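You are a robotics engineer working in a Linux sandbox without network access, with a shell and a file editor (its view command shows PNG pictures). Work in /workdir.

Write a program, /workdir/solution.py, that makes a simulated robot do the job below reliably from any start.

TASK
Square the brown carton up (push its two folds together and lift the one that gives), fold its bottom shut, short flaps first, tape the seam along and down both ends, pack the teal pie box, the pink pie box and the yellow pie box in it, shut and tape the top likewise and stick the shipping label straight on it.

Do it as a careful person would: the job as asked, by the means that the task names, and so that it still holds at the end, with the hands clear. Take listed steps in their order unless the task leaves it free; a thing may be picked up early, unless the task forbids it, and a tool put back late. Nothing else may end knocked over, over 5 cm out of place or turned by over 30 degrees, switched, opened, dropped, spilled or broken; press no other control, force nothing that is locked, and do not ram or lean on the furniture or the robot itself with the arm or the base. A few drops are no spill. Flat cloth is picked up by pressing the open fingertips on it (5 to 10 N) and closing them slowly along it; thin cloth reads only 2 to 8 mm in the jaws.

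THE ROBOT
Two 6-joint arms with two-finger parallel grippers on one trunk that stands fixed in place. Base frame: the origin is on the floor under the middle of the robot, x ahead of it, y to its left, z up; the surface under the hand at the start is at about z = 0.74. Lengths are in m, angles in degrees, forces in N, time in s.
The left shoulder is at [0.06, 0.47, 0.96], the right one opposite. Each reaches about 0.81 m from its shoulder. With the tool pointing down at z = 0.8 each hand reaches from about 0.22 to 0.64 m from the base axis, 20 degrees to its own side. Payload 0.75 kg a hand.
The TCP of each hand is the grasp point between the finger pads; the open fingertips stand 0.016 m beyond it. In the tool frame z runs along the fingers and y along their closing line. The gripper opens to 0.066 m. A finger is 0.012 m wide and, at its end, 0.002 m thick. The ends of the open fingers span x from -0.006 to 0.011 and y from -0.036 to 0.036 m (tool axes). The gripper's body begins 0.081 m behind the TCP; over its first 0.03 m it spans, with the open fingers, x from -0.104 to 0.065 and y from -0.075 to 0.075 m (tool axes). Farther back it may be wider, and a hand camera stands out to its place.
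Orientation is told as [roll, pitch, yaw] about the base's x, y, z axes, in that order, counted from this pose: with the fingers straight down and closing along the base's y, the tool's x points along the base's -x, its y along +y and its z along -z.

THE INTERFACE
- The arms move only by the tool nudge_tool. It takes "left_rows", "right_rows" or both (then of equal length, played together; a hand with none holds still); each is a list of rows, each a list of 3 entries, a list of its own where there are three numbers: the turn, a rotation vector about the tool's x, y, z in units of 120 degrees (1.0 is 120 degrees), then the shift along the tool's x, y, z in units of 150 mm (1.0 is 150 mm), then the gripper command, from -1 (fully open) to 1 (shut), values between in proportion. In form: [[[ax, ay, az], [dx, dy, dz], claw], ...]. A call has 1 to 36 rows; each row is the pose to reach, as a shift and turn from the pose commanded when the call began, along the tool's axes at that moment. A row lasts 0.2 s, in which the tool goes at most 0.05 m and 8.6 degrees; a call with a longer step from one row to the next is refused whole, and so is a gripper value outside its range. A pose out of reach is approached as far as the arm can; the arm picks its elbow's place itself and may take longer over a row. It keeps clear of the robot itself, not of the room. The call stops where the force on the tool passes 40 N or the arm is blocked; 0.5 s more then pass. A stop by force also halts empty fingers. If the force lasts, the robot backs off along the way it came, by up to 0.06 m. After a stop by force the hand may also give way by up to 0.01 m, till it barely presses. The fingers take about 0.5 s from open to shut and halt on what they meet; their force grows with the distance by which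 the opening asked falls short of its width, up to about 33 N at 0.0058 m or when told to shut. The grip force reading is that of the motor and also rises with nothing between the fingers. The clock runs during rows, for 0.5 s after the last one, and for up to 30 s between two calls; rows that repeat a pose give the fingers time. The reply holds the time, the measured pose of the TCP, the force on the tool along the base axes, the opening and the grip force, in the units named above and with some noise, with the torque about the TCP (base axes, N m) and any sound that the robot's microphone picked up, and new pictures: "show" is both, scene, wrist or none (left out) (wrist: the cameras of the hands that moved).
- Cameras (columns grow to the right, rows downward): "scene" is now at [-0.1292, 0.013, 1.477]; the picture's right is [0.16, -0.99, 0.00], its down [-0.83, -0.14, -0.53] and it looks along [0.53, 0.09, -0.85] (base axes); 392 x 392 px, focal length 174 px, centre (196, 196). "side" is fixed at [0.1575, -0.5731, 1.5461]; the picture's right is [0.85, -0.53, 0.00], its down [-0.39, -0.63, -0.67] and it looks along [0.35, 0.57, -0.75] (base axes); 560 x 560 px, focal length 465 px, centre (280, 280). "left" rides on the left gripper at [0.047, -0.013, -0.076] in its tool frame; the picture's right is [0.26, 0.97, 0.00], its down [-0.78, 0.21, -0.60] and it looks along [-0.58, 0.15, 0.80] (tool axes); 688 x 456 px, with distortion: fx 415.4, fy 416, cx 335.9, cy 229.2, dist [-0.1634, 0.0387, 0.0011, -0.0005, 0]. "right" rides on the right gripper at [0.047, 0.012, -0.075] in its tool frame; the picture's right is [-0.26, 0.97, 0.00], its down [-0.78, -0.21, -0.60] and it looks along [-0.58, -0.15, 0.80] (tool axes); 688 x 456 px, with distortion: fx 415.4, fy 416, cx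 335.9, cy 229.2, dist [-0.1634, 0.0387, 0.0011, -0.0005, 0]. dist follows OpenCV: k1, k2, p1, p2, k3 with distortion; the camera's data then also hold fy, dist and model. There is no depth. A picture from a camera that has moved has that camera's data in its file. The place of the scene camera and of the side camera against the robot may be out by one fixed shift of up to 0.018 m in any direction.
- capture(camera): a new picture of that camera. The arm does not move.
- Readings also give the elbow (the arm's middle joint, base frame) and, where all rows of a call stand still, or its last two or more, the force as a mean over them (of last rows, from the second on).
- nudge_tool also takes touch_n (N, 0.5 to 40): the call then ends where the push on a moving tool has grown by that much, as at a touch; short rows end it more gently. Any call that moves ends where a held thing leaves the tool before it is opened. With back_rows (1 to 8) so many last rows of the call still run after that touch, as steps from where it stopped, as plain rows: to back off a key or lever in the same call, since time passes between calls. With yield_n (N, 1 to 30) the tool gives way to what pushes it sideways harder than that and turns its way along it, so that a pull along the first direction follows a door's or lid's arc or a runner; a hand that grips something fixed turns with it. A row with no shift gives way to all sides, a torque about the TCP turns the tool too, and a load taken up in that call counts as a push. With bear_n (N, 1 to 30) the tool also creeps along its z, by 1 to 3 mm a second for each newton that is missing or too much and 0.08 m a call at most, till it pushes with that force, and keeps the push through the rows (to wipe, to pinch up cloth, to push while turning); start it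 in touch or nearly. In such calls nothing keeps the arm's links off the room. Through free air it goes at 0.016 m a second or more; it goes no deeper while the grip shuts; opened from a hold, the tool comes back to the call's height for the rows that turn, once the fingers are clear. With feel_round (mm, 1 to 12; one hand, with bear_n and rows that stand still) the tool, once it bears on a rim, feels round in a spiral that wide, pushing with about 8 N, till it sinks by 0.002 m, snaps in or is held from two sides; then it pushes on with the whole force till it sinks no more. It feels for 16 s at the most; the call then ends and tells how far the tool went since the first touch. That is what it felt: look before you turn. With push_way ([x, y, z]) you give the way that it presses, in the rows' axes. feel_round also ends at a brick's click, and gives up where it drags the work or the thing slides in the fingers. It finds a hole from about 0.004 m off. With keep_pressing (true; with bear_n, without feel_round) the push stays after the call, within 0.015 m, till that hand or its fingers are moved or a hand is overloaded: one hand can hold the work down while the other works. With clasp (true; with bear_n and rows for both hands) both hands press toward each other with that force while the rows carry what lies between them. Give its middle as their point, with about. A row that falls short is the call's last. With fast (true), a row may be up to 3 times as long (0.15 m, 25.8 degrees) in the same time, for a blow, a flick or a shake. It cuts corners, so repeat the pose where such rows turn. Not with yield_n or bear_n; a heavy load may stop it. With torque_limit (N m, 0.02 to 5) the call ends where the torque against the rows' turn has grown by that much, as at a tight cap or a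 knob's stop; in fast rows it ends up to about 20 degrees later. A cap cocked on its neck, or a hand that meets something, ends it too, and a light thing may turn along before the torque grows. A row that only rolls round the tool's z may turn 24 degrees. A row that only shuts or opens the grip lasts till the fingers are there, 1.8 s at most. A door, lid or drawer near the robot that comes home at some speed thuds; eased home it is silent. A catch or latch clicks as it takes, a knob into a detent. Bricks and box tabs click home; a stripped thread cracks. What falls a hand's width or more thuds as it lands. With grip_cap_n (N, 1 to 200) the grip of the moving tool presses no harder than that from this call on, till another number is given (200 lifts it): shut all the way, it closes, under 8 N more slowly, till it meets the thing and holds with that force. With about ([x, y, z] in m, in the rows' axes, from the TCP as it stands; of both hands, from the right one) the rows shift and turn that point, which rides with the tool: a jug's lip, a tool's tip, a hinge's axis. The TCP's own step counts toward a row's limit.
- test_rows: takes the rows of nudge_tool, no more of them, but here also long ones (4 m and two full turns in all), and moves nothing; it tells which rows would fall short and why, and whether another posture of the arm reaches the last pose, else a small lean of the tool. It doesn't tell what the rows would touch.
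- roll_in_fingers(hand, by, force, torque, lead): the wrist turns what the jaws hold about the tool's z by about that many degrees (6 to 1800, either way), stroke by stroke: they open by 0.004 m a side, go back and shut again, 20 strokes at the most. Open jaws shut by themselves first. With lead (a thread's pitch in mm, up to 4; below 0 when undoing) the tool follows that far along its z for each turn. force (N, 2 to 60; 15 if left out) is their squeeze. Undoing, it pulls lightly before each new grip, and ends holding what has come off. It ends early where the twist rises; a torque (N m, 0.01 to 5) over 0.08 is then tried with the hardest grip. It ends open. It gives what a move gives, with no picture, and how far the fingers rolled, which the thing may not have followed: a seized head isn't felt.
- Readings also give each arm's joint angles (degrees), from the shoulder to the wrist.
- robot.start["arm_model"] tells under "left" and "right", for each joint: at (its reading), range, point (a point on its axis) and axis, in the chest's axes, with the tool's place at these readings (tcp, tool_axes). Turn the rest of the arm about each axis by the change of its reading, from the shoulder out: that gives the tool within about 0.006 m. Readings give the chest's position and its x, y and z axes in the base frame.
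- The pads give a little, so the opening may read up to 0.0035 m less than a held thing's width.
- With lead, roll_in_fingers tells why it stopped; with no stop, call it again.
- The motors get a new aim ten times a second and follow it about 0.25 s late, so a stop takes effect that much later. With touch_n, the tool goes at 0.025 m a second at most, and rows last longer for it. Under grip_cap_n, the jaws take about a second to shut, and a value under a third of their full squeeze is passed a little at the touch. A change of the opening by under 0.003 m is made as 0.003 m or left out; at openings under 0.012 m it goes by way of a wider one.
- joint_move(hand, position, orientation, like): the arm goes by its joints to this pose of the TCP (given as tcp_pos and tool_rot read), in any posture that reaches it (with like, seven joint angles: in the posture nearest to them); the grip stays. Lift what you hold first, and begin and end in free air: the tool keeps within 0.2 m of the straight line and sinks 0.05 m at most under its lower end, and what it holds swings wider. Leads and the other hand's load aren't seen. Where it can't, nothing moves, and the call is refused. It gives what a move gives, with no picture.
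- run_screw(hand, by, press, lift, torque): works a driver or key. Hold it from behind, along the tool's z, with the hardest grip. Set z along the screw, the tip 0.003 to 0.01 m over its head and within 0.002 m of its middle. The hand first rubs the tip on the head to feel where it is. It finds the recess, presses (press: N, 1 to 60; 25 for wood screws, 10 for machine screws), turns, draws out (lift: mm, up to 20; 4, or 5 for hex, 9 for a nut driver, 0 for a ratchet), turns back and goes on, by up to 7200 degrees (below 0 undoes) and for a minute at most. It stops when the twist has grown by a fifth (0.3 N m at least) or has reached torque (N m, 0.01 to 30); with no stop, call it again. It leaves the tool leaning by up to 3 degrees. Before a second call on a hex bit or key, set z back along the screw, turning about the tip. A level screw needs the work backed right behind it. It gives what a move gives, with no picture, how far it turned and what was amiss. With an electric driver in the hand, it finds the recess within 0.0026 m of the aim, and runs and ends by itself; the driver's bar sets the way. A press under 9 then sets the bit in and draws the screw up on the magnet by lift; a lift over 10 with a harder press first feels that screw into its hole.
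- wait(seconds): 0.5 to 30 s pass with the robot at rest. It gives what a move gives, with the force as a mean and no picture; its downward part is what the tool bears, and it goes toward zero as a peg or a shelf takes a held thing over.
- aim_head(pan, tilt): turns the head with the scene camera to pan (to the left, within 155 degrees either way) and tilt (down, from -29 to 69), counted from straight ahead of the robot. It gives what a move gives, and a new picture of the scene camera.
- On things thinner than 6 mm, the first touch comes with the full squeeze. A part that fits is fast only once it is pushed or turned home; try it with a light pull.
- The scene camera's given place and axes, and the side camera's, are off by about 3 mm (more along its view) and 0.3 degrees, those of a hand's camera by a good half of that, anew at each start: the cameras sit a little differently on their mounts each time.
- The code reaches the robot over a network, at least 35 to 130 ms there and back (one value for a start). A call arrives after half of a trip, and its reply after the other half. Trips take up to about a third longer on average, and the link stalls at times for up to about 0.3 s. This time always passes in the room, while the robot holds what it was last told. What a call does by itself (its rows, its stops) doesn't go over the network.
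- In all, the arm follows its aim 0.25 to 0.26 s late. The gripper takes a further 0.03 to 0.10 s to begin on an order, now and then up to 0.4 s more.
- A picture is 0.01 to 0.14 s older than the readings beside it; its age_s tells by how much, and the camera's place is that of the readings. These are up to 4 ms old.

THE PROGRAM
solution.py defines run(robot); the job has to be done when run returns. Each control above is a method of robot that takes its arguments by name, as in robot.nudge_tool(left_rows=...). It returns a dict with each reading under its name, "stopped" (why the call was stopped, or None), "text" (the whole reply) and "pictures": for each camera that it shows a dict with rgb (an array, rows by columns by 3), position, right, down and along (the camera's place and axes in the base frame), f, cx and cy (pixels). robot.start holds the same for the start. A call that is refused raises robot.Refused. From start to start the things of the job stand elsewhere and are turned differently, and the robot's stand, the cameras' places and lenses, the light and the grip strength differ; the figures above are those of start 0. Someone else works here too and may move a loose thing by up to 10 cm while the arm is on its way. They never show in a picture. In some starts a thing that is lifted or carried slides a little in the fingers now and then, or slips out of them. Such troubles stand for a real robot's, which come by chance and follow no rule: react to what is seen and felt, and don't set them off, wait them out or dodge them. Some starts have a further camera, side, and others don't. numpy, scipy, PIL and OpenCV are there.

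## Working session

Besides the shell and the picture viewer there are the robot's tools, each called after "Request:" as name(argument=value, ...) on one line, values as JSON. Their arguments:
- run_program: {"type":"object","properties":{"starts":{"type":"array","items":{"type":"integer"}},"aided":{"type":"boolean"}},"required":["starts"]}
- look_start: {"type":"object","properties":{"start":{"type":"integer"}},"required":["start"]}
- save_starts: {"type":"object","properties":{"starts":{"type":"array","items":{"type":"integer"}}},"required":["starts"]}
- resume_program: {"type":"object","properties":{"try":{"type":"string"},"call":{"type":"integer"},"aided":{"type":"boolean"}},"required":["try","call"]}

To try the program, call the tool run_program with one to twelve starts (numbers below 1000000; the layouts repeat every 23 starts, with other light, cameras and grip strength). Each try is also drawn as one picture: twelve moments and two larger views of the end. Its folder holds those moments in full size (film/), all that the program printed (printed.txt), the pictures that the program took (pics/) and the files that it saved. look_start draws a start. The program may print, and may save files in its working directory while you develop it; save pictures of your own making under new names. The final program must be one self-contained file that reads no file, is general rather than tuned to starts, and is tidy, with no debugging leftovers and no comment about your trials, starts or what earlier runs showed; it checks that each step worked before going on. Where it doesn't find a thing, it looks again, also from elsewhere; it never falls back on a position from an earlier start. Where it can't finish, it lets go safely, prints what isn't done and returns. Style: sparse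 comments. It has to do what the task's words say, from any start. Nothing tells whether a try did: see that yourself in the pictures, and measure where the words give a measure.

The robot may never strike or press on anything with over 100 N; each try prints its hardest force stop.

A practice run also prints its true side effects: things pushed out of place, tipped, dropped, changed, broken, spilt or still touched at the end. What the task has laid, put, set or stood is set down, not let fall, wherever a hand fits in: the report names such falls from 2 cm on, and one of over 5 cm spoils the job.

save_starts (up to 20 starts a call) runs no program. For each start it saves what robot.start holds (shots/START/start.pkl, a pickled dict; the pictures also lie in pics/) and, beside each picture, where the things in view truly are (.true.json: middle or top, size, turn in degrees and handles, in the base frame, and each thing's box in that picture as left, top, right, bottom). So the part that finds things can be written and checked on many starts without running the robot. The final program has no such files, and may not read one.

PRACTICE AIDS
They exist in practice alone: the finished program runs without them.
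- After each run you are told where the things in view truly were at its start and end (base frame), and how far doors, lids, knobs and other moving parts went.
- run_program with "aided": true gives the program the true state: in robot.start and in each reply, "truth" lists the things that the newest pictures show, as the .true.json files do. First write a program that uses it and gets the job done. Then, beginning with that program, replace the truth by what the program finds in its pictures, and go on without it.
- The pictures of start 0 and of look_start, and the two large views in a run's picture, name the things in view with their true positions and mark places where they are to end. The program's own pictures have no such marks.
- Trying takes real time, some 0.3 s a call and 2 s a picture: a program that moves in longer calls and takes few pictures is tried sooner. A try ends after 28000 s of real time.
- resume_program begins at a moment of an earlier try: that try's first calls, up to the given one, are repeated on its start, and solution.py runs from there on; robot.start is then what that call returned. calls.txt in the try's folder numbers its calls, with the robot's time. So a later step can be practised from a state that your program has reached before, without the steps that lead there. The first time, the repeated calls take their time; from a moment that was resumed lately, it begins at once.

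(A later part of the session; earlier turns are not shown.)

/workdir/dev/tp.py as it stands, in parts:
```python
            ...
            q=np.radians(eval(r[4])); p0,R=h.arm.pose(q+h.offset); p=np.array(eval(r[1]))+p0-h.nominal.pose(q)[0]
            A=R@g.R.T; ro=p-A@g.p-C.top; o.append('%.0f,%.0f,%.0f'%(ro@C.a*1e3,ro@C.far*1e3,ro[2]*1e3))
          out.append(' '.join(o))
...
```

View /tmp/m.png

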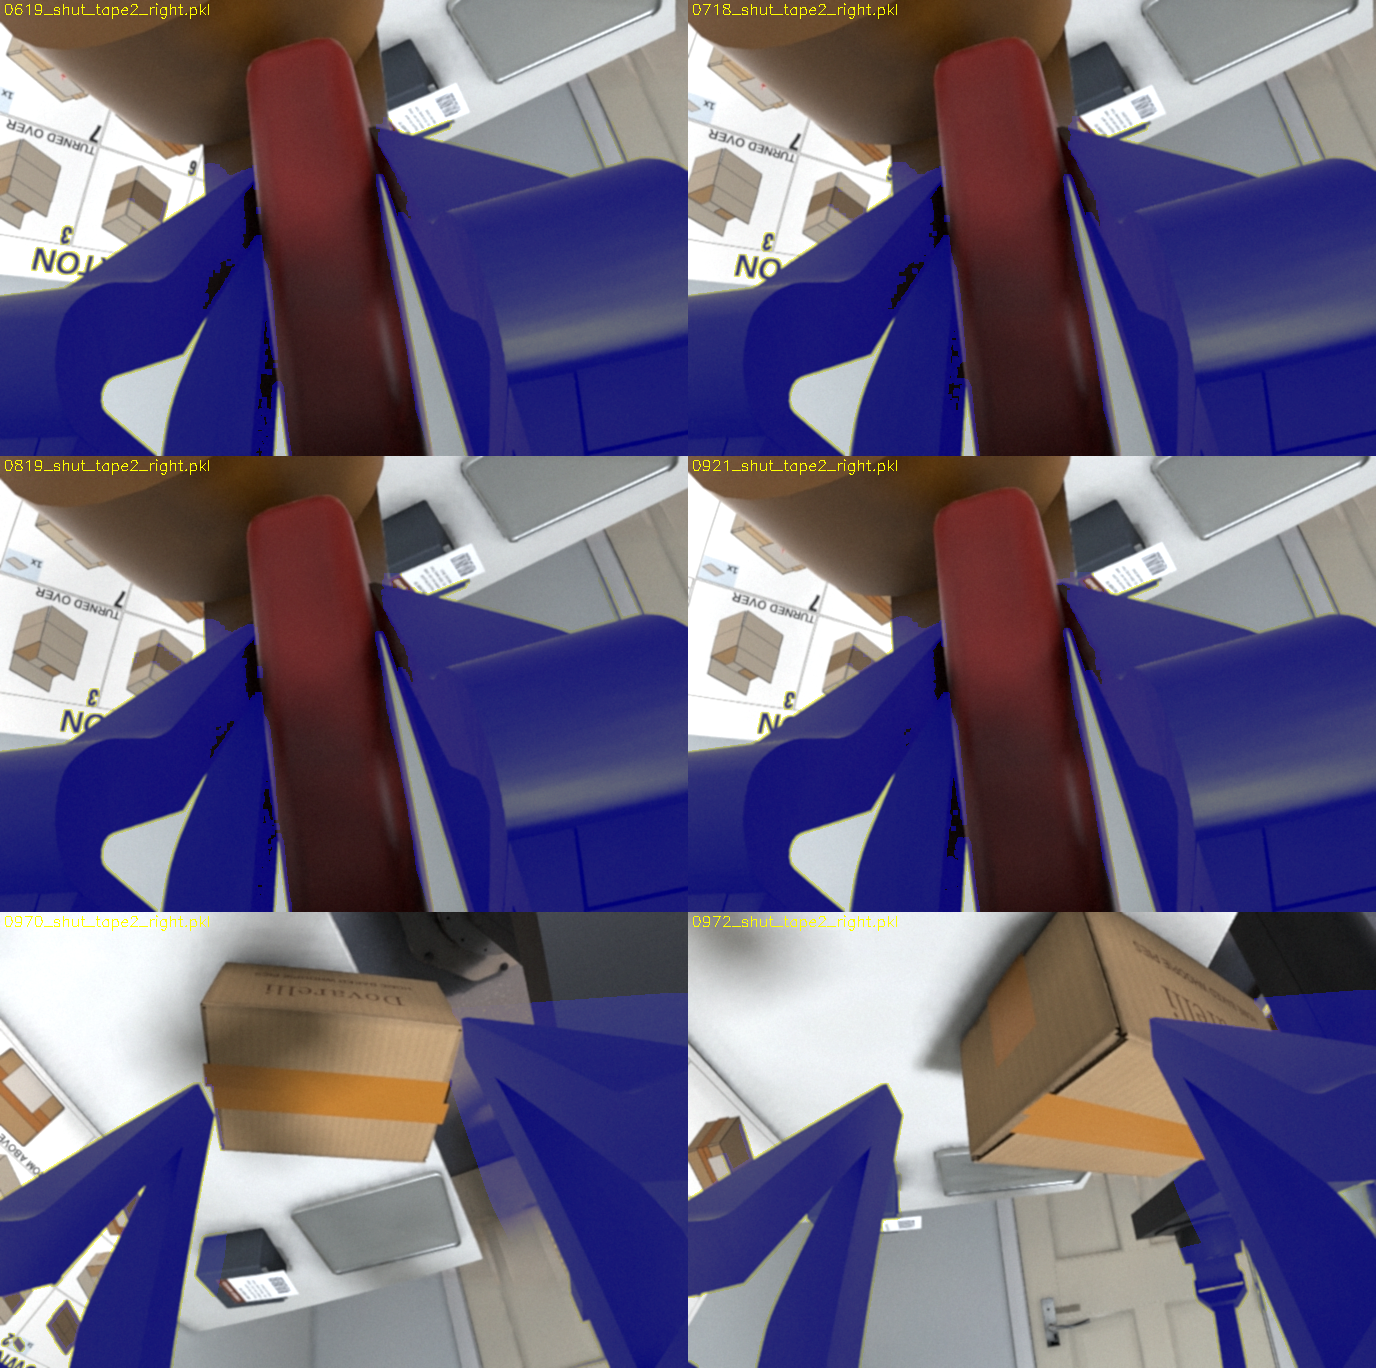

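```bash
cd /workdir && export OMP_NUM_THREADS=1; grep -n -A14 "def gun_parts" src/*.py; sed -i "s|o.append('%.0f,%.0f,%.0f'%(ro@C.a\*1e3,ro@C.far\*1e3,ro\[2\]\*1e3))|o.append('%.0f,%.0f,%.0f'%(ro@C.a*1e3,ro@C.far*1e3,ro[2]*1e3)+(' l%.0f y%.0f w%.1f'%(-np.degrees(A[:,0]@C.a),np.degrees(A[:,2]@C.a),float(r[3])*1e3) if not out else ''))|" dev/tp.py; python3 dev/tp.py 088 100 111 | grep " t " | cut -d'|' -f1,2,5; cat src/b_motion.py | sed -n 1,400p | grep -n "class Hand" 
```

```text
src/e_things.py:11:def gun_parts(roller, axes):
src/e_things.py-12-    """Roll and handle. From the roller's middle the axes run forward, toward the roll and along the roller."""
src/e_things.py-13-    ring = [(0.0545 * cos(a) - 0.1045, 0.0545 * sin(a) + 0.06, z) for a in range(0, 360, 20) for z in (-0.025, 0.024)]
src/e_things.py-14-    bar = [(u, 0.033 + w * s, z * t) for w, z in ((0.0114, 0.007), (0.009, 0.0118), (0.004, 0.014))
src/e_things.py-15-           for u in (-0.2945, -0.1645) for s in (-1, 1) for t in (-1, 1)]
src/e_things.py-16-    return [roller + np.array(points) @ np.array(axes) for points in (ring, bar)]
src/e_things.py-17-
src/e_things.py-18-
src/e_things.py-19-def lying_gun(values):
src/e_things.py-20-    return gun_parts(np.r_[values[:2], GUN_LEVEL], level(values[2]))
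src/e_things.py-21-
src/e_things.py-22-
src/e_things.py-23-def pie_parts(values, depth=None):
src/e_things.py-24-    """From x, y and yaw, and a 1 after them if the box lies on its side."""
src/e_things.py-25-    width, height = (0.036, 0.048) if sum(values[3:]) > 0.5 else (0.048, 0.036)
088/26 b T g55,-191,-3 t 9,-1,15 | -106,-4,-56 l-13 y1 w22.9 -106,-4,-6 l-12 y1 w22.8 | 1rr 0R 1RRR
088/26 t T g54,-194,-4 t 10,-0,7 | -102,10,-51 l-14 y0 w23.1 -101,-6,-4 l-13 y-2 w23.1 | -1r 1srr 0R 1RRR
088/29 b T g56,-190,-2 t 10,-10,10 | -101,-6,-55 l-14 y1 w23.2 -103,-6,-6 l-12 y0 w23.2 | 1r 0R 1RRR
088/29 t T g55,-192,-2 t 13,-2,4 | -101,9,-53 l-14 y1 w23.6 -105,-2,-7 l-11 y-0 w23.6 | 0r 1srr 0R 1RRR
088/30 b T g53,-187,-3 t 9,-6,14 | -105,-4,-49 l-13 y-0 w23.1 -103,-2,-2 l-13 y-0 w22.9 | 1rr 0R 1RRR
088/30 t T g54,-183,-2 t 10,-9,6 | -104,8,-52 l-13 y-0 w23.4 -102,-3,-5 l-13 y-1 w23.6 | -1r 1rsr 0R 1RRR
088/32 b T g52,-185,-2 t 10,-8,12 | -101,-3,-52 l-14 y0 w23.0 -104,1,-4 l-12 y-0 w23.0 | 1r 2r 0R 1RR
088/32 t T g53,-186,-2 t 10,-7,10 | -104,9,-53 l-13 y0 w23.2 -102,-3,-4 l-13 y-1 w23.2 | -1r 1rsr 2r 0R 1RRR
088/33 b T g54,-183,-2 t 9,-12,8 | -104,-5,-50 l-13 y-0 w22.8 -104,-2,-2 l-12 y-1 w22.8 | 1r -2R 1RRR
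088/33 t T g54,-180,-4 t 10,-11,2 | -104,13,-52 l-13 y1 w23.3 -102,-2,-3 l-12 y-1 w23.3 | -1r 1rsr 0R 1RRR
088/39 b T g53,-194,-3 t 9,-0,16 | -100,-6,-50 l-14 y0 w22.9 -102,-6,-6 l-13 y-0 w22.9 | 1rr 0R 1RRR
088/39 t T g54,-193,-2 t 11,-1,6 | -101,9,-50 l-14 y-0 w23.3 -102,-2,-3 l-12 y-1 w23.2 | -1r 1srr 0R 1RRR
088/45 b T g54,-187,-3 t 12,-5,11 | -102,-4,-53 l-13 y0 w23.1 -101,-1,-4 l-12 y-0 w23.1 | 1rr 0R 1RRR
088/45 t T g55,-184,-2 t 12,-12,6 | -104,8,-52 l-13 y0 w23.8 -101,-2,-3 l-13 y0 w23.8 | -1r 1rsr -2R 1RRR
100/0 b T g53,-191,-2 t 12,-1,16 | -100,-2,-50 l-14 y-0 w22.8 -101,0,-4 l-13 y-0 w22.8 | 1rr 0R 1RRR
100/0 t T g53,-192,-3 t 11,0,4 | -103,10,-52 l-13 y1 w23.2 -99,-4,-3 l-13 y-1 w23.2 | -1r 1srr 0R 1RRR
100/1 b T g55,-190,-3 t 8,-1,13 | -108,5,-54 l-12 y2 w22.4 -103,-2,-6 l-12 y-0 w22.8 | 1rr 0R 1RRR
100/1 t T g54,-192,-4 t 11,1,3 | -102,8,-51 l-14 y1 w23.2 -103,-2,-4 l-12 y-1 w23.2 | -1r 1srr 0R 1RRR
100/15 b T g53,-186,-4 t 8,-7,14 | -106,-0,-53 l-13 y1 w23.0 -106,-4,-2 l-12 y-1 w23.0 | 1rr 0R 1RRR
100/15 t T g55,-190,-3 t 10,-7,2 | -102,11,-50 l-14 y1 w23.2 -103,-2,-4 l-12 y-0 w23.2 | -1r 0r 1rsrr 0R 1RRR
100/20 b T g53,-193,-2 t 12,-2,13 | -100,-3,-53 l-14 y1 w23.2 -98,-4,0 l-13 y-1 w23.2 | 1rr 0R 1RRR
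100/20 t T g54,-191,-2 t 14,-1,5 | -100,9,-51 l-14 y0 w23.8 -101,-3,-3 l-13 y-0 w23.8 | -1r 1srr 0R 1RRR
100/3 b T g55,-196,0 t 10,-2,13 | -104,-1,-53 l-13 y1 w23.1 -104,-2,-5 l-12 y-0 w23.1 | 1rr 0R 1RRR
100/7 b T g55,-196,2 t 10,-1,12 | -106,-1,-54 l-12 y0 w23.4 -103,-3,-7 l-12 y-0 w23.8 | 1rr 0R 1RRR
100/7 t T g53,-192,-3 t 13,-2,5 | -100,10,-53 l-14 y1 w24.2 -96,-3,-5 l-13 y-0 w25.0 | -1r 1srr 0R 1RRR
111/107 b T g53,-182,-2 t 8,-9,11 | -106,-2,-54 l-13 y0 w23.2 -105,1,-6 l-12 y-0 w23.2 | 1r 2r 0R 1RRR
111/107 t T g53,-175,-4 t 9,-13,6 | -106,8,-54 l-13 y1 w23.6 -104,-2,-5 l-13 y-1 w23.8 | -1r 1rsr -3R 0R 1RRR
111/118 b T g54,-193,-1 t 10,-2,9 | -102,-6,-53 l-14 y0 w23.4 -100,-1,-1 l-13 y1 w23.7 | 1rr 0R 1RRR
111/118 t T g53,-193,-2 t 15,-1,6 | -96,10,-50 l-14 y1 w24.2 -92,-7,-1 l-14 y-2 w24.7 | 0r 1srr 0R 1RRR
111/119 b T g52,-196,-3 t 8,-2,16 | -103,-3,-52 l-14 y-1 w23.1 -105,-2,-7 l-12 y-1 w22.7 | 1rr 0R 1RRR
111/119 t T g52,-196,-3 t 11,1,8 | -100,7,-52 l-14 y0 w23.1 -101,-4,-4 l-12 y-1 w23.4 | 0r 1srr 0R 1RRR
111/120 b T g53,-192,-2 t 10,-1,14 | -104,1,-55 l-13 y0 w22.7 -101,-5,-6 l-13 y-1 w22.7 | 1rr 0R 1RRR
111/120 t T g53,-191,-2 t 11,-2,2 | -100,13,-49 l-14 y1 w23.4 -101,-8,-3 l-13 y-2 w23.1 | -1r 1srr 0R 1RRR
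111/121 b T g52,-179,-2 t 11,-15,12 | -103,-2,-53 l-13 y-1 w23.8 -97,2,-4 l-12 y-1 w24.9 | 1r -3R 1RRR
111/121 t F g55,-181,-2 t 13,-10,15 | -104,15,-51 l-13 y1 w24.1 -93,-1,-0 l-13 y-2 w25.5 | 0r -2SR 1S
111/121 t F g55,-192,-2 t 16,-4,13 | -95,14,-48 l-15 y1 w24.4 -91,3,-2 l-13 y-2 w25.8 | 0r 1S
111/121 t F g55,-192,-1 t 14,-4,13 | -100,10,-53 l-13 y1 w24.1 -94,0,-4 l-12 y-1 w25.5 | 0r 1S
111/121 t F g54,-185,-2 t 13,-11,9 | -100,9,-52 l-14 y0 w24.1 -93,-1,-3 l-13 y-2 w25.5 | 0r 1r 0SR 1RR
111/122 b T g53,-188,-4 t 11,-5,13 | -102,-6,-53 l-13 y0 w23.3 -101,-2,-5 l-13 y0 w23.3 | 1rr 0R 1RRR
111/122 t T g54,-192,-3 t 14,-2,5 | -97,9,-52 l-14 y0 w23.9 -96,-3,-3 l-13 y-1 w23.9 | 0r 1srr 0R 1RRR
21:class Hand:
```

```bash
cd /workdir && cat src/f_bot.py; sed -n '/^class Hand/,/^def /p' src/b_motion.py
```

```text
# ---------------------------------------------------------------- the robot in its room

def box(*spans):
    return block(ZERO, np.eye(3), *spans)


def gap(points, corners):
    """Signed distances from points to a block."""
    edges = corners[[4, 2, 1]] - corners[0]
    sizes = np.linalg.norm(edges, axis=1)
    local = (points - corners[0]) @ (edges / sizes[:, None]).T
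    beyond = np.maximum(-local, local - sizes)
    return np.linalg.norm(beyond.clip(0), axis=-1) + beyond.max(-1).clip(max=0)


def clearance(balls, blocks):
    centres, radii = balls
    return min((gap(centres, corners) - radii).min() for corners in blocks)


AWAY = {name: Aim(np.array([0.36, 0.45 * side, 1.08]), from_rpy(ZERO), 0.066) for name, side in zip(HANDS, (1, -1))}


class Bot(Mover):
    """Looks with the cameras and moves round the things that it knows of."""

    def __init__(self, robot):
        super().__init__(robot)
        self.head, self.white = np.zeros(6), {}
        self.edge = self.carton = self.before = self.gun = self.gun_home = self.label = None
        self.lay_gun_back = None  # while the tape gun is out of its place: the step that suits the hold on it
        self.pies, self.packed = {}, []
        self.things = {'robot': [box((-0.5, 0.16), (-0.7, 0.7), (0, 0.825))],
                       'table': [box((0.18, 1.2), (-1, 1), (0, TABLE))],
                       'leaflet': [box((0.72, 1.2), (-0.45, 0.05), (0, 1.0))],
                       'unknown': [box((0.18, 1.2), (-1, 1), (0, 0.82))]}

    def snap(self, name):
        arms = self.left.bodies() + self.right.bodies()
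        picture = self.robot.capture(camera=name)['pictures'][name]
        view = View(name, picture, arms, self.hands[name].reading if name in HANDS else None)
        self.place(view)
        return view

    def place(self, view):
        hand = self.hands.get(view.name)
        view.place(hand.mount if hand else self.head, hand)

    def view(self, name):
        view = self.snap(name)
        view.balance(self.white[name])
        view.clutter = view.ahead(self.things.get('gun', []) + self.things.get('yellow', []))
        if name == 'scene':
            view.hidden[view.silhouette([box((self.edge, self.edge), (-1, 1), (TABLE - 0.25, TABLE))]) > 0] = 1
        return view

    def face(self, name, target, distance, turn=0, tilt=-20):
        """Points a hand's camera at the target, from as steeply above it as the hand can get."""
        hand = self.hands[name]
        for aim in (hand.viewing(target, turn, t, 0, distance) for t in range(tilt, 60, 6)):
            if hand.reaches(aim, 0.2) and self.room(hand, hand.posture(aim)) > 0.03:
                return self.travel(name, aim)
        raise Trouble('the %s hand cannot get a view' % name)

    def touch(self, depth=0.004, **aims):
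        """Presses along each aim's force, and returns for each hand the step from its aim to the surface."""
        ways = {name: unit(aim.F) for name, aim in aims.items()}
        self.go(step=0.003, hold=1, **{name: aim.moved(ways[name] * depth) for name, aim in aims.items()})
        return [way * (way @ self.hands[name].beyond(aims[name])) for name, way in ways.items()]

    def withdraw(self, by=0.07, **shifts):
        """Takes the force off the hands, then moves each by its shift and lifts it."""
        self.go(**{name: self.hands[name].aim.pushing() for name in shifts})
        self.go(**{name: self.hands[name].aim.moved(shift) for name, shift in shifts.items()})
        self.go(**{name: self.hands[name].aim.up(by) for name in shifts})

    def release(self, name):
        """Lets go and lifts the hand off the work."""
        hand = self.hands[name]
        hand.carry()
        if self.room(hand, hand.q) < 0.03 or hand.F.any():
            free = hand.now.opened(min(0.066, max(hand.w, hand.width + 0.012)))
            for aim in (free, free.back(0.05), free.back(0.05).up(0.08)):
                with suppress(Trouble):
                    self.go(step=0.015, hold=1, **{name: aim})

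    def obstacles(self, *but):
        blocks = [corners for name, thing in self.things.items() if name not in but for corners in thing]
        return blocks + (self.carton.parts() if self.carton and 'carton' not in but else [])

    def room(self, hand, q):
        """How far the arm in the posture q stays from everything."""
        centres, radii = balls = hand.balls(q)
        others, sizes = (self.right if hand is self.left else self.left).balls()
        apart = np.linalg.norm(centres[::3, None] - others[::2], axis=-1) - radii[::3, None] - sizes[::2]
        return min(clearance(balls, self.obstacles()), apart.min() - 0.02)

    def travel(self, name, aim, then=()):
        """Goes to an aim through free air, in a posture that suits the aims that follow."""
        hand = self.hands[name]
        goal = hand.posture(aim, then)
        need(hand.arm.solve(aim.p, aim.R, goal)[1] > -1, 'the %s hand cannot reach its place' % name)

        def raised(q, by):
            p, R = hand.arm.pose(q)
            inward = unit((hand.arm.shoulder - p) * [1, 1, 0])
            options = [hand.arm.solve(p + by * (Z + share * inward), R, q)[0] for share in (0.4, 0.6, 0.8, 1)]
            return max((v for v in options if hand.arm.room(v)[3:].min() > 0), key=lambda v: min(v[2], 0.7), default=q)

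        def margin(route):
            legs = zip([hand.q] + route, route)
            return min(self.room(hand, q) for a, b in legs for q in np.linspace(a, b, 2 + int(abs(b - a).max() / 0.1)))

        enough = min(0.03, self.room(hand, hand.q), self.room(hand, goal)) - 0.004
        routes = [[goal]]
        for by in (0.06, 0.12, 0.2):
            first, last = raised(hand.q, by), raised(goal, by)
            routes += [[first, goal], [last, goal], [first, last, goal]]
        routes.append([first, hand.posture(AWAY[name]), last, goal])
        for q in next((route for route in routes if margin(route) > enough), None) or max(routes, key=margin):
            self.swing(hand, q, aim.w if q is goal else None)
        if hand.lost or abs(hand.q - hand.joints).max() > 0.04:
            self.jump(hand, goal)
        if aim.w is not None and aim.w != hand.w:
            self.grip(name, aim.w, 1)


class Hand:
    """One arm's state, its calibration and the sag and friction that its commands make up for."""
    STIFFNESS = np.array([50, 143, 166, 30, 37, 20.0])
    SLACK = np.radians([0.16, 0.33, 0.27, 0.13, 0.14, 0.12])

    def __init__(self, name, start):
        self.name = name
        self.arm, self.nominal = (Arm(start['arm_model'][name], start['chest position']) for _ in range(2))
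        self.offset, self.mount = np.zeros(6), np.zeros(6)
        self.way, self.bias = np.zeros(6), np.zeros(6)
        self.w, self.F, self.firm, self.lost = 0.066, ZERO, False, True
        self.carry()
        self.read(start)
        self.halt()
        picture, (p, R) = start['pictures'][name], self.told
        self.eye = R.T @ (picture['position'] - p)
        self.gaze = R.T @ unit(picture['along'] - 0.18 * np.asarray(picture['down']))

    def carry(self, weight=0.0, load=np.zeros((0, 3)), centre=ZERO, point=ZERO):
        """Sets the load's weight and, in tool axes, its outline, its centre and the point that pushes."""
        self.weight, self.load, self.centre, self.point = weight, load, centre, point

    def read(self, reply):
        self.told = np.array(reply[self.name + '_tcp_pos']), from_rpy(reply[self.name + '_tool_rot'])
        self.reading = six(reply[self.name + '_joint angles'])
        if abs(self.reading[4]) > 0.26:
            self.reading = self.nominal.solve(*self.told, self.reading)[0]
        self.width = reply[self.name + '_width']

    @property
    def joints(self):
        return self.reading + self.offset

    @property
    def now(self):
        return Aim(*self.arm.pose(self.joints), self.width)

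    @property
    def tip(self):
        return self.now.back(-TIP).p

    @property
    def aim(self):
        return Aim(*self.arm.pose(self.q), self.w, self.F)

    def beyond(self, aim):
        """The step from where an aim puts the point that pushes to where that is."""
        return self.now.p - aim.p + (self.now.R - aim.R) @ self.point

    def give(self, q, F):
        """How far the joints give under the arm's uncompensated weight, the load and the force F."""
        p, R, elbow, wrist = self.arm.chain(q)
        axes, points = self.arm.axes(q)
        shoulder = self.arm.shoulder
        loads = [(shoulder + 0.88 * (elbow - shoulder), 3.25 * Z, 2), (elbow + 0.62 * (wrist - elbow), 3.05 * Z, 3),
                 (wrist + 0.45 * (p - wrist), 2.22 * Z, 6), (p + R @ self.point, F, 6),
                 (p + R @ self.centre, self.weight * Z, 6)]
        torque = sum((np.cross(at - points, f) * axes).sum(1) * (np.arange(6) < n) for at, f, n in loads)
        return torque / self.STIFFNESS

    def order(self):
        """The joint command that brings the arm to rest at self.q."""
        give = self.give(self.q, self.F)
        if self.firm and abs(give[0]) > 0.002:
            self.way[0] = np.sign(give[0])
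        return self.q - self.offset + give + 0.95 * (self.SLACK + 0.42 * abs(give)) * self.way + self.bias

    def advance(self, q, w, F):
        self.bias = self.bias * np.exp(-abs(q - self.q).max() / 0.25)
        self.way = np.clip(self.way + (q - self.q) / 0.002, -1, 1)
        self.q, self.w, self.F = q, self.w if w is None else w, F

    def halt(self):
        self.q, self.F, self.lost = self.joints, ZERO, True
        self.way, self.bias = np.zeros(6), np.zeros(6)
        self.sent = self.nominal.pose(self.reading + self.give(self.q, ZERO))

    def leeway(self, q, aims):
        """How far the wrist stays from its limits and from its straight posture on the way through the aims."""
        least = self.arm.room(q)[3:].min()
        for aim in aims:
            q = self.arm.solve(aim.p, aim.R, q, [np.copysign(1, q[4])])[0]
            least = min(least, self.arm.room(q)[3:].min(), 2 * abs(q[4]), 2.6 - abs(q[3]))
        return least

    def posture(self, aim, then=()):
        """The joints for an aim that are near the present ones and leave room for the aims that follow."""
        options = []
        for wrist in [(a, b, c) for a in (-1.5, 0, 1.5) for b in (-1, 1) for c in (-2, 0, 2)]:
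            q = self.arm.solve(aim.p, aim.R, np.r_[ZERO, wrist])[0]
            if not any(np.allclose(q, other) for other in options):
                options.append(q)
        return min(options, key=lambda q: abs(q - self.q).sum() + 30 * max(0, 0.4 - self.leeway(q, then))
                   + 2 * max(0, abs(q[3]) - 1.6) + 8 * (len(self.load) > 0 > q[4] * self.q[4]))

    def ease(self, aims):
        return self.leeway(self.posture(aims[0], aims), aims)

    def reaches(self, aim, margin=0.1):
        return self.arm.solve(aim.p, aim.R, self.posture(aim))[1] > margin

    def viewing(self, target, turn, tilt, roll, distance):
        """The aim from which the camera sees the target; turn counts from the shoulder's line to it."""
        R = leaning(tilt, bearing(target - self.arm.shoulder) + turn, True) @ about(Z, roll)
        return Aim(target - R @ (self.eye + self.gaze * distance), R, 0.066)

    def balls(self, q=None):
        """Centres and radii of balls that fill the arm and its load."""
        p, R, elbow, wrist = self.arm.chain(self.joints if q is None else q)
        tool = np.r_[gripper_points(Aim(p, R, self.width if q is None else self.w)), p + self.load @ R.T]
        links = np.r_[np.linspace(p - 0.13 * R[:, 2], wrist, 4), np.linspace(wrist, elbow, 9),
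                      np.linspace(elbow, self.arm.shoulder, 7)]
        return np.r_[tool, links], np.r_[np.zeros(len(tool)), np.full(len(links), 0.042)]

    def bodies(self):
        """The arm as convex sets of points."""
        p, R, elbow, wrist = self.arm.chain(self.joints)
        finger, cube = FINGER + Y * self.width / 2, lattice(*[(-0.008, 0.008)] * 3) * 5
        ends = p - 0.13 * R[:, 2], wrist, elbow, self.arm.shoulder
        return ([p + part @ R.T for part in (finger, finger * [1, -1, 1], *GRIPPER)]
                + [np.concatenate(np.linspace(a + cube, b + cube, 6)) for a, b in zip(ends, ends[1:])])


class Mover:
    """Turns aims into rows for the robot."""

    def __init__(self, robot):
        self.robot = robot
        self.hands = {name: Hand(name, robot.start) for name in HANDS}
        self.left, self.right = self.hands['left'], self.hands['right']

    def call(self, control, **arguments):
        try:
            reply = getattr(self.robot, control)(**arguments)
        except self.robot.Refused as refusal:
            raise Trouble('a move was refused: %s' % refusal)
        stopped = reply.get('stopped')
        for hand in self.hands.values():
            hand.read(reply)
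            if stopped:
                hand.halt()
        need(not stopped, 'a move was stopped: %s' % stopped)

    def run(self, paths, **options):
        """Plays lists of (joints, opening, force), one list for each hand that moves."""
        length = max(map(len, paths.values()))
        orders = {}
        for name, path in paths.items():
            hand = self.hands[name]
            orders[name] = [np.r_[hand.nominal.solve(*hand.sent, hand.q)[0], hand.w]]
            for item in path + path[-1:] * (length - len(path)):
                hand.advance(*item)
                orders[name].append(np.r_[hand.order(), hand.w])
        rows = [row for i in range(length) for row in self.split({n: o[i:i + 2] for n, o in orders.items()})]
        try:
            for first in range(0, len(rows), 36):
                self.send(rows[first:first + 36], options)
        except Trouble:
            for name in paths:
                self.hands[name].halt()
            raise

    def split(self, steps):
        """Cuts one step of the joints into rows that are short enough."""
        count = 1 + int(max(abs(b - a).max() for a, b in steps.values()) / 0.25)
        while True:
            poses = {name: [(*self.hands[name].nominal.pose(v[:6]), b[6]) for v in np.linspace(a, b, count + 1)]
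                     for name, (a, b) in steps.items()}
            if all(norm(u[0] - v[0]) < 0.048 and norm(rotvec(u[1].T @ v[1])) < 0.145
                   for path in poses.values() for u, v in zip(path, path[1:])):
                return [{name: path[i + 1] for name, path in poses.items()} for i in range(count)]
            count += 1

    def send(self, rows, options):
        arguments = {}
        for name in rows[0]:
            p0, R0 = self.hands[name].sent
            arguments[name + '_rows'] = [
                [(np.degrees(rotvec(R0.T @ R)) / 120).tolist(), (R0.T @ (p - p0) / 0.15).tolist(),
                 float(np.clip(1 - w / 0.033, -1, 1))] for p, R, w in (row[name] for row in rows)]
            self.hands[name].sent = rows[-1][name][:2]
        self.call('nudge_tool', **arguments, **options)

    def follow(self, options=None, **paths):
        """Plays lists of aims."""
        joints = {}
        for name, path in paths.items():
            arm, q = self.hands[name].arm, self.hands[name].q
            joints[name] = []
            for aim in path:
                q, margin = arm.solve(aim.p, aim.R, q)
                need(margin > -1, 'the %s hand cannot reach its place' % name)
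                joints[name].append((q, aim.w, aim.F))
        self.run(joints, **(options or {}))

    def go(self, step=0.035, turn=7, hold=0, options=None, **aims):
        """Straight lines to the aims, with the forces ramped gently."""
        starts = {name: self.hands[name].aim for name in aims}
        count = 1
        for name, b in aims.items():
            a = starts[name]
            count = max(count, norm(b.p - a.p) / step, np.degrees(norm(rotvec(a.R.T @ b.R))) / turn,
                        norm(b.F - a.F) / (2 if norm(b.F) < 7 else 1.2))
        shares = np.r_[np.linspace(0, 1, int(np.ceil(count)) + 1)[1:], np.ones(hold)]
        paths = {}
        for name, b in aims.items():
            a = starts[name]
            w = rotvec(a.R.T @ b.R)
            paths[name] = [Aim(a.p + (b.p - a.p) * k, a.R @ rot(w * k), b.w, a.F + (b.F - a.F) * k) for k in shares]
        self.follow(options, **paths)

    def swing(self, hand, q, w=None):
        """Goes straight by the joints; rows cannot pass the wrist's straight posture, so short jumps do that."""
        path = np.linspace(hand.q, q, 3 + int(abs(q - hand.q).max() / 0.12))
        first = last = 0
        if hand.q[4] * q[4] < 0:
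            straight = np.flatnonzero(abs(path[:, 4]) < 0.25)
            first, last = straight[0], straight[-1]
        if first:
            self.run({hand.name: [(v, None, ZERO) for v in path[1:first + 1]]})
        for i in range(last, first, -6)[::-1]:
            self.jump(hand, path[i])
        if last < len(path) - 1:
            self.run({hand.name: [(path[i], w if i >= len(path) - 3 else None, ZERO) for i in range(last + 1, len(path))]})

    def jump(self, hand, q):
        """A move by the joints that also passes the wrist's straight posture and sets the command anew."""
        hand.advance(q, None, ZERO)
        order = hand.order()
        p, R = hand.nominal.pose(order)
        try:
            self.call('joint_move', hand=hand.name, position=p.tolist(), orientation=to_rpy(R).tolist(),
                      like=np.insert(np.degrees(order), 2, 0).tolist())
        except Trouble:
            hand.halt()
            raise
        hand.sent, hand.lost = (p, R), False

    def settle(self, *names, within=0.0015, tries=3, limit=0.014):
        """Corrects what friction has left of a free move."""
        for _ in range(tries):
            misses = {hand: norm(hand.now.p - hand.aim.p) for hand in map(self.hands.get, names)}
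            need(max(misses.values()) < limit, 'a hand met something on its way')
            off = [hand for hand, miss in misses.items() if miss > within]
            if not off:
                return
            for hand in off:
                error = hand.q - hand.joints
                large = abs(error) > 0.0015
                hand.bias = hand.bias + error * large * (hand.way * np.sign(error) > 0.9)
                hand.way = np.where(large, np.sign(error), hand.way)
            self.run({hand.name: [(hand.q, hand.w, hand.F)] * 2 for hand in off})

    def grip(self, name, w, hold=2, **options):
        self.go(hold=hold, options=options, **{name: self.hands[name].aim.opened(w)})
```

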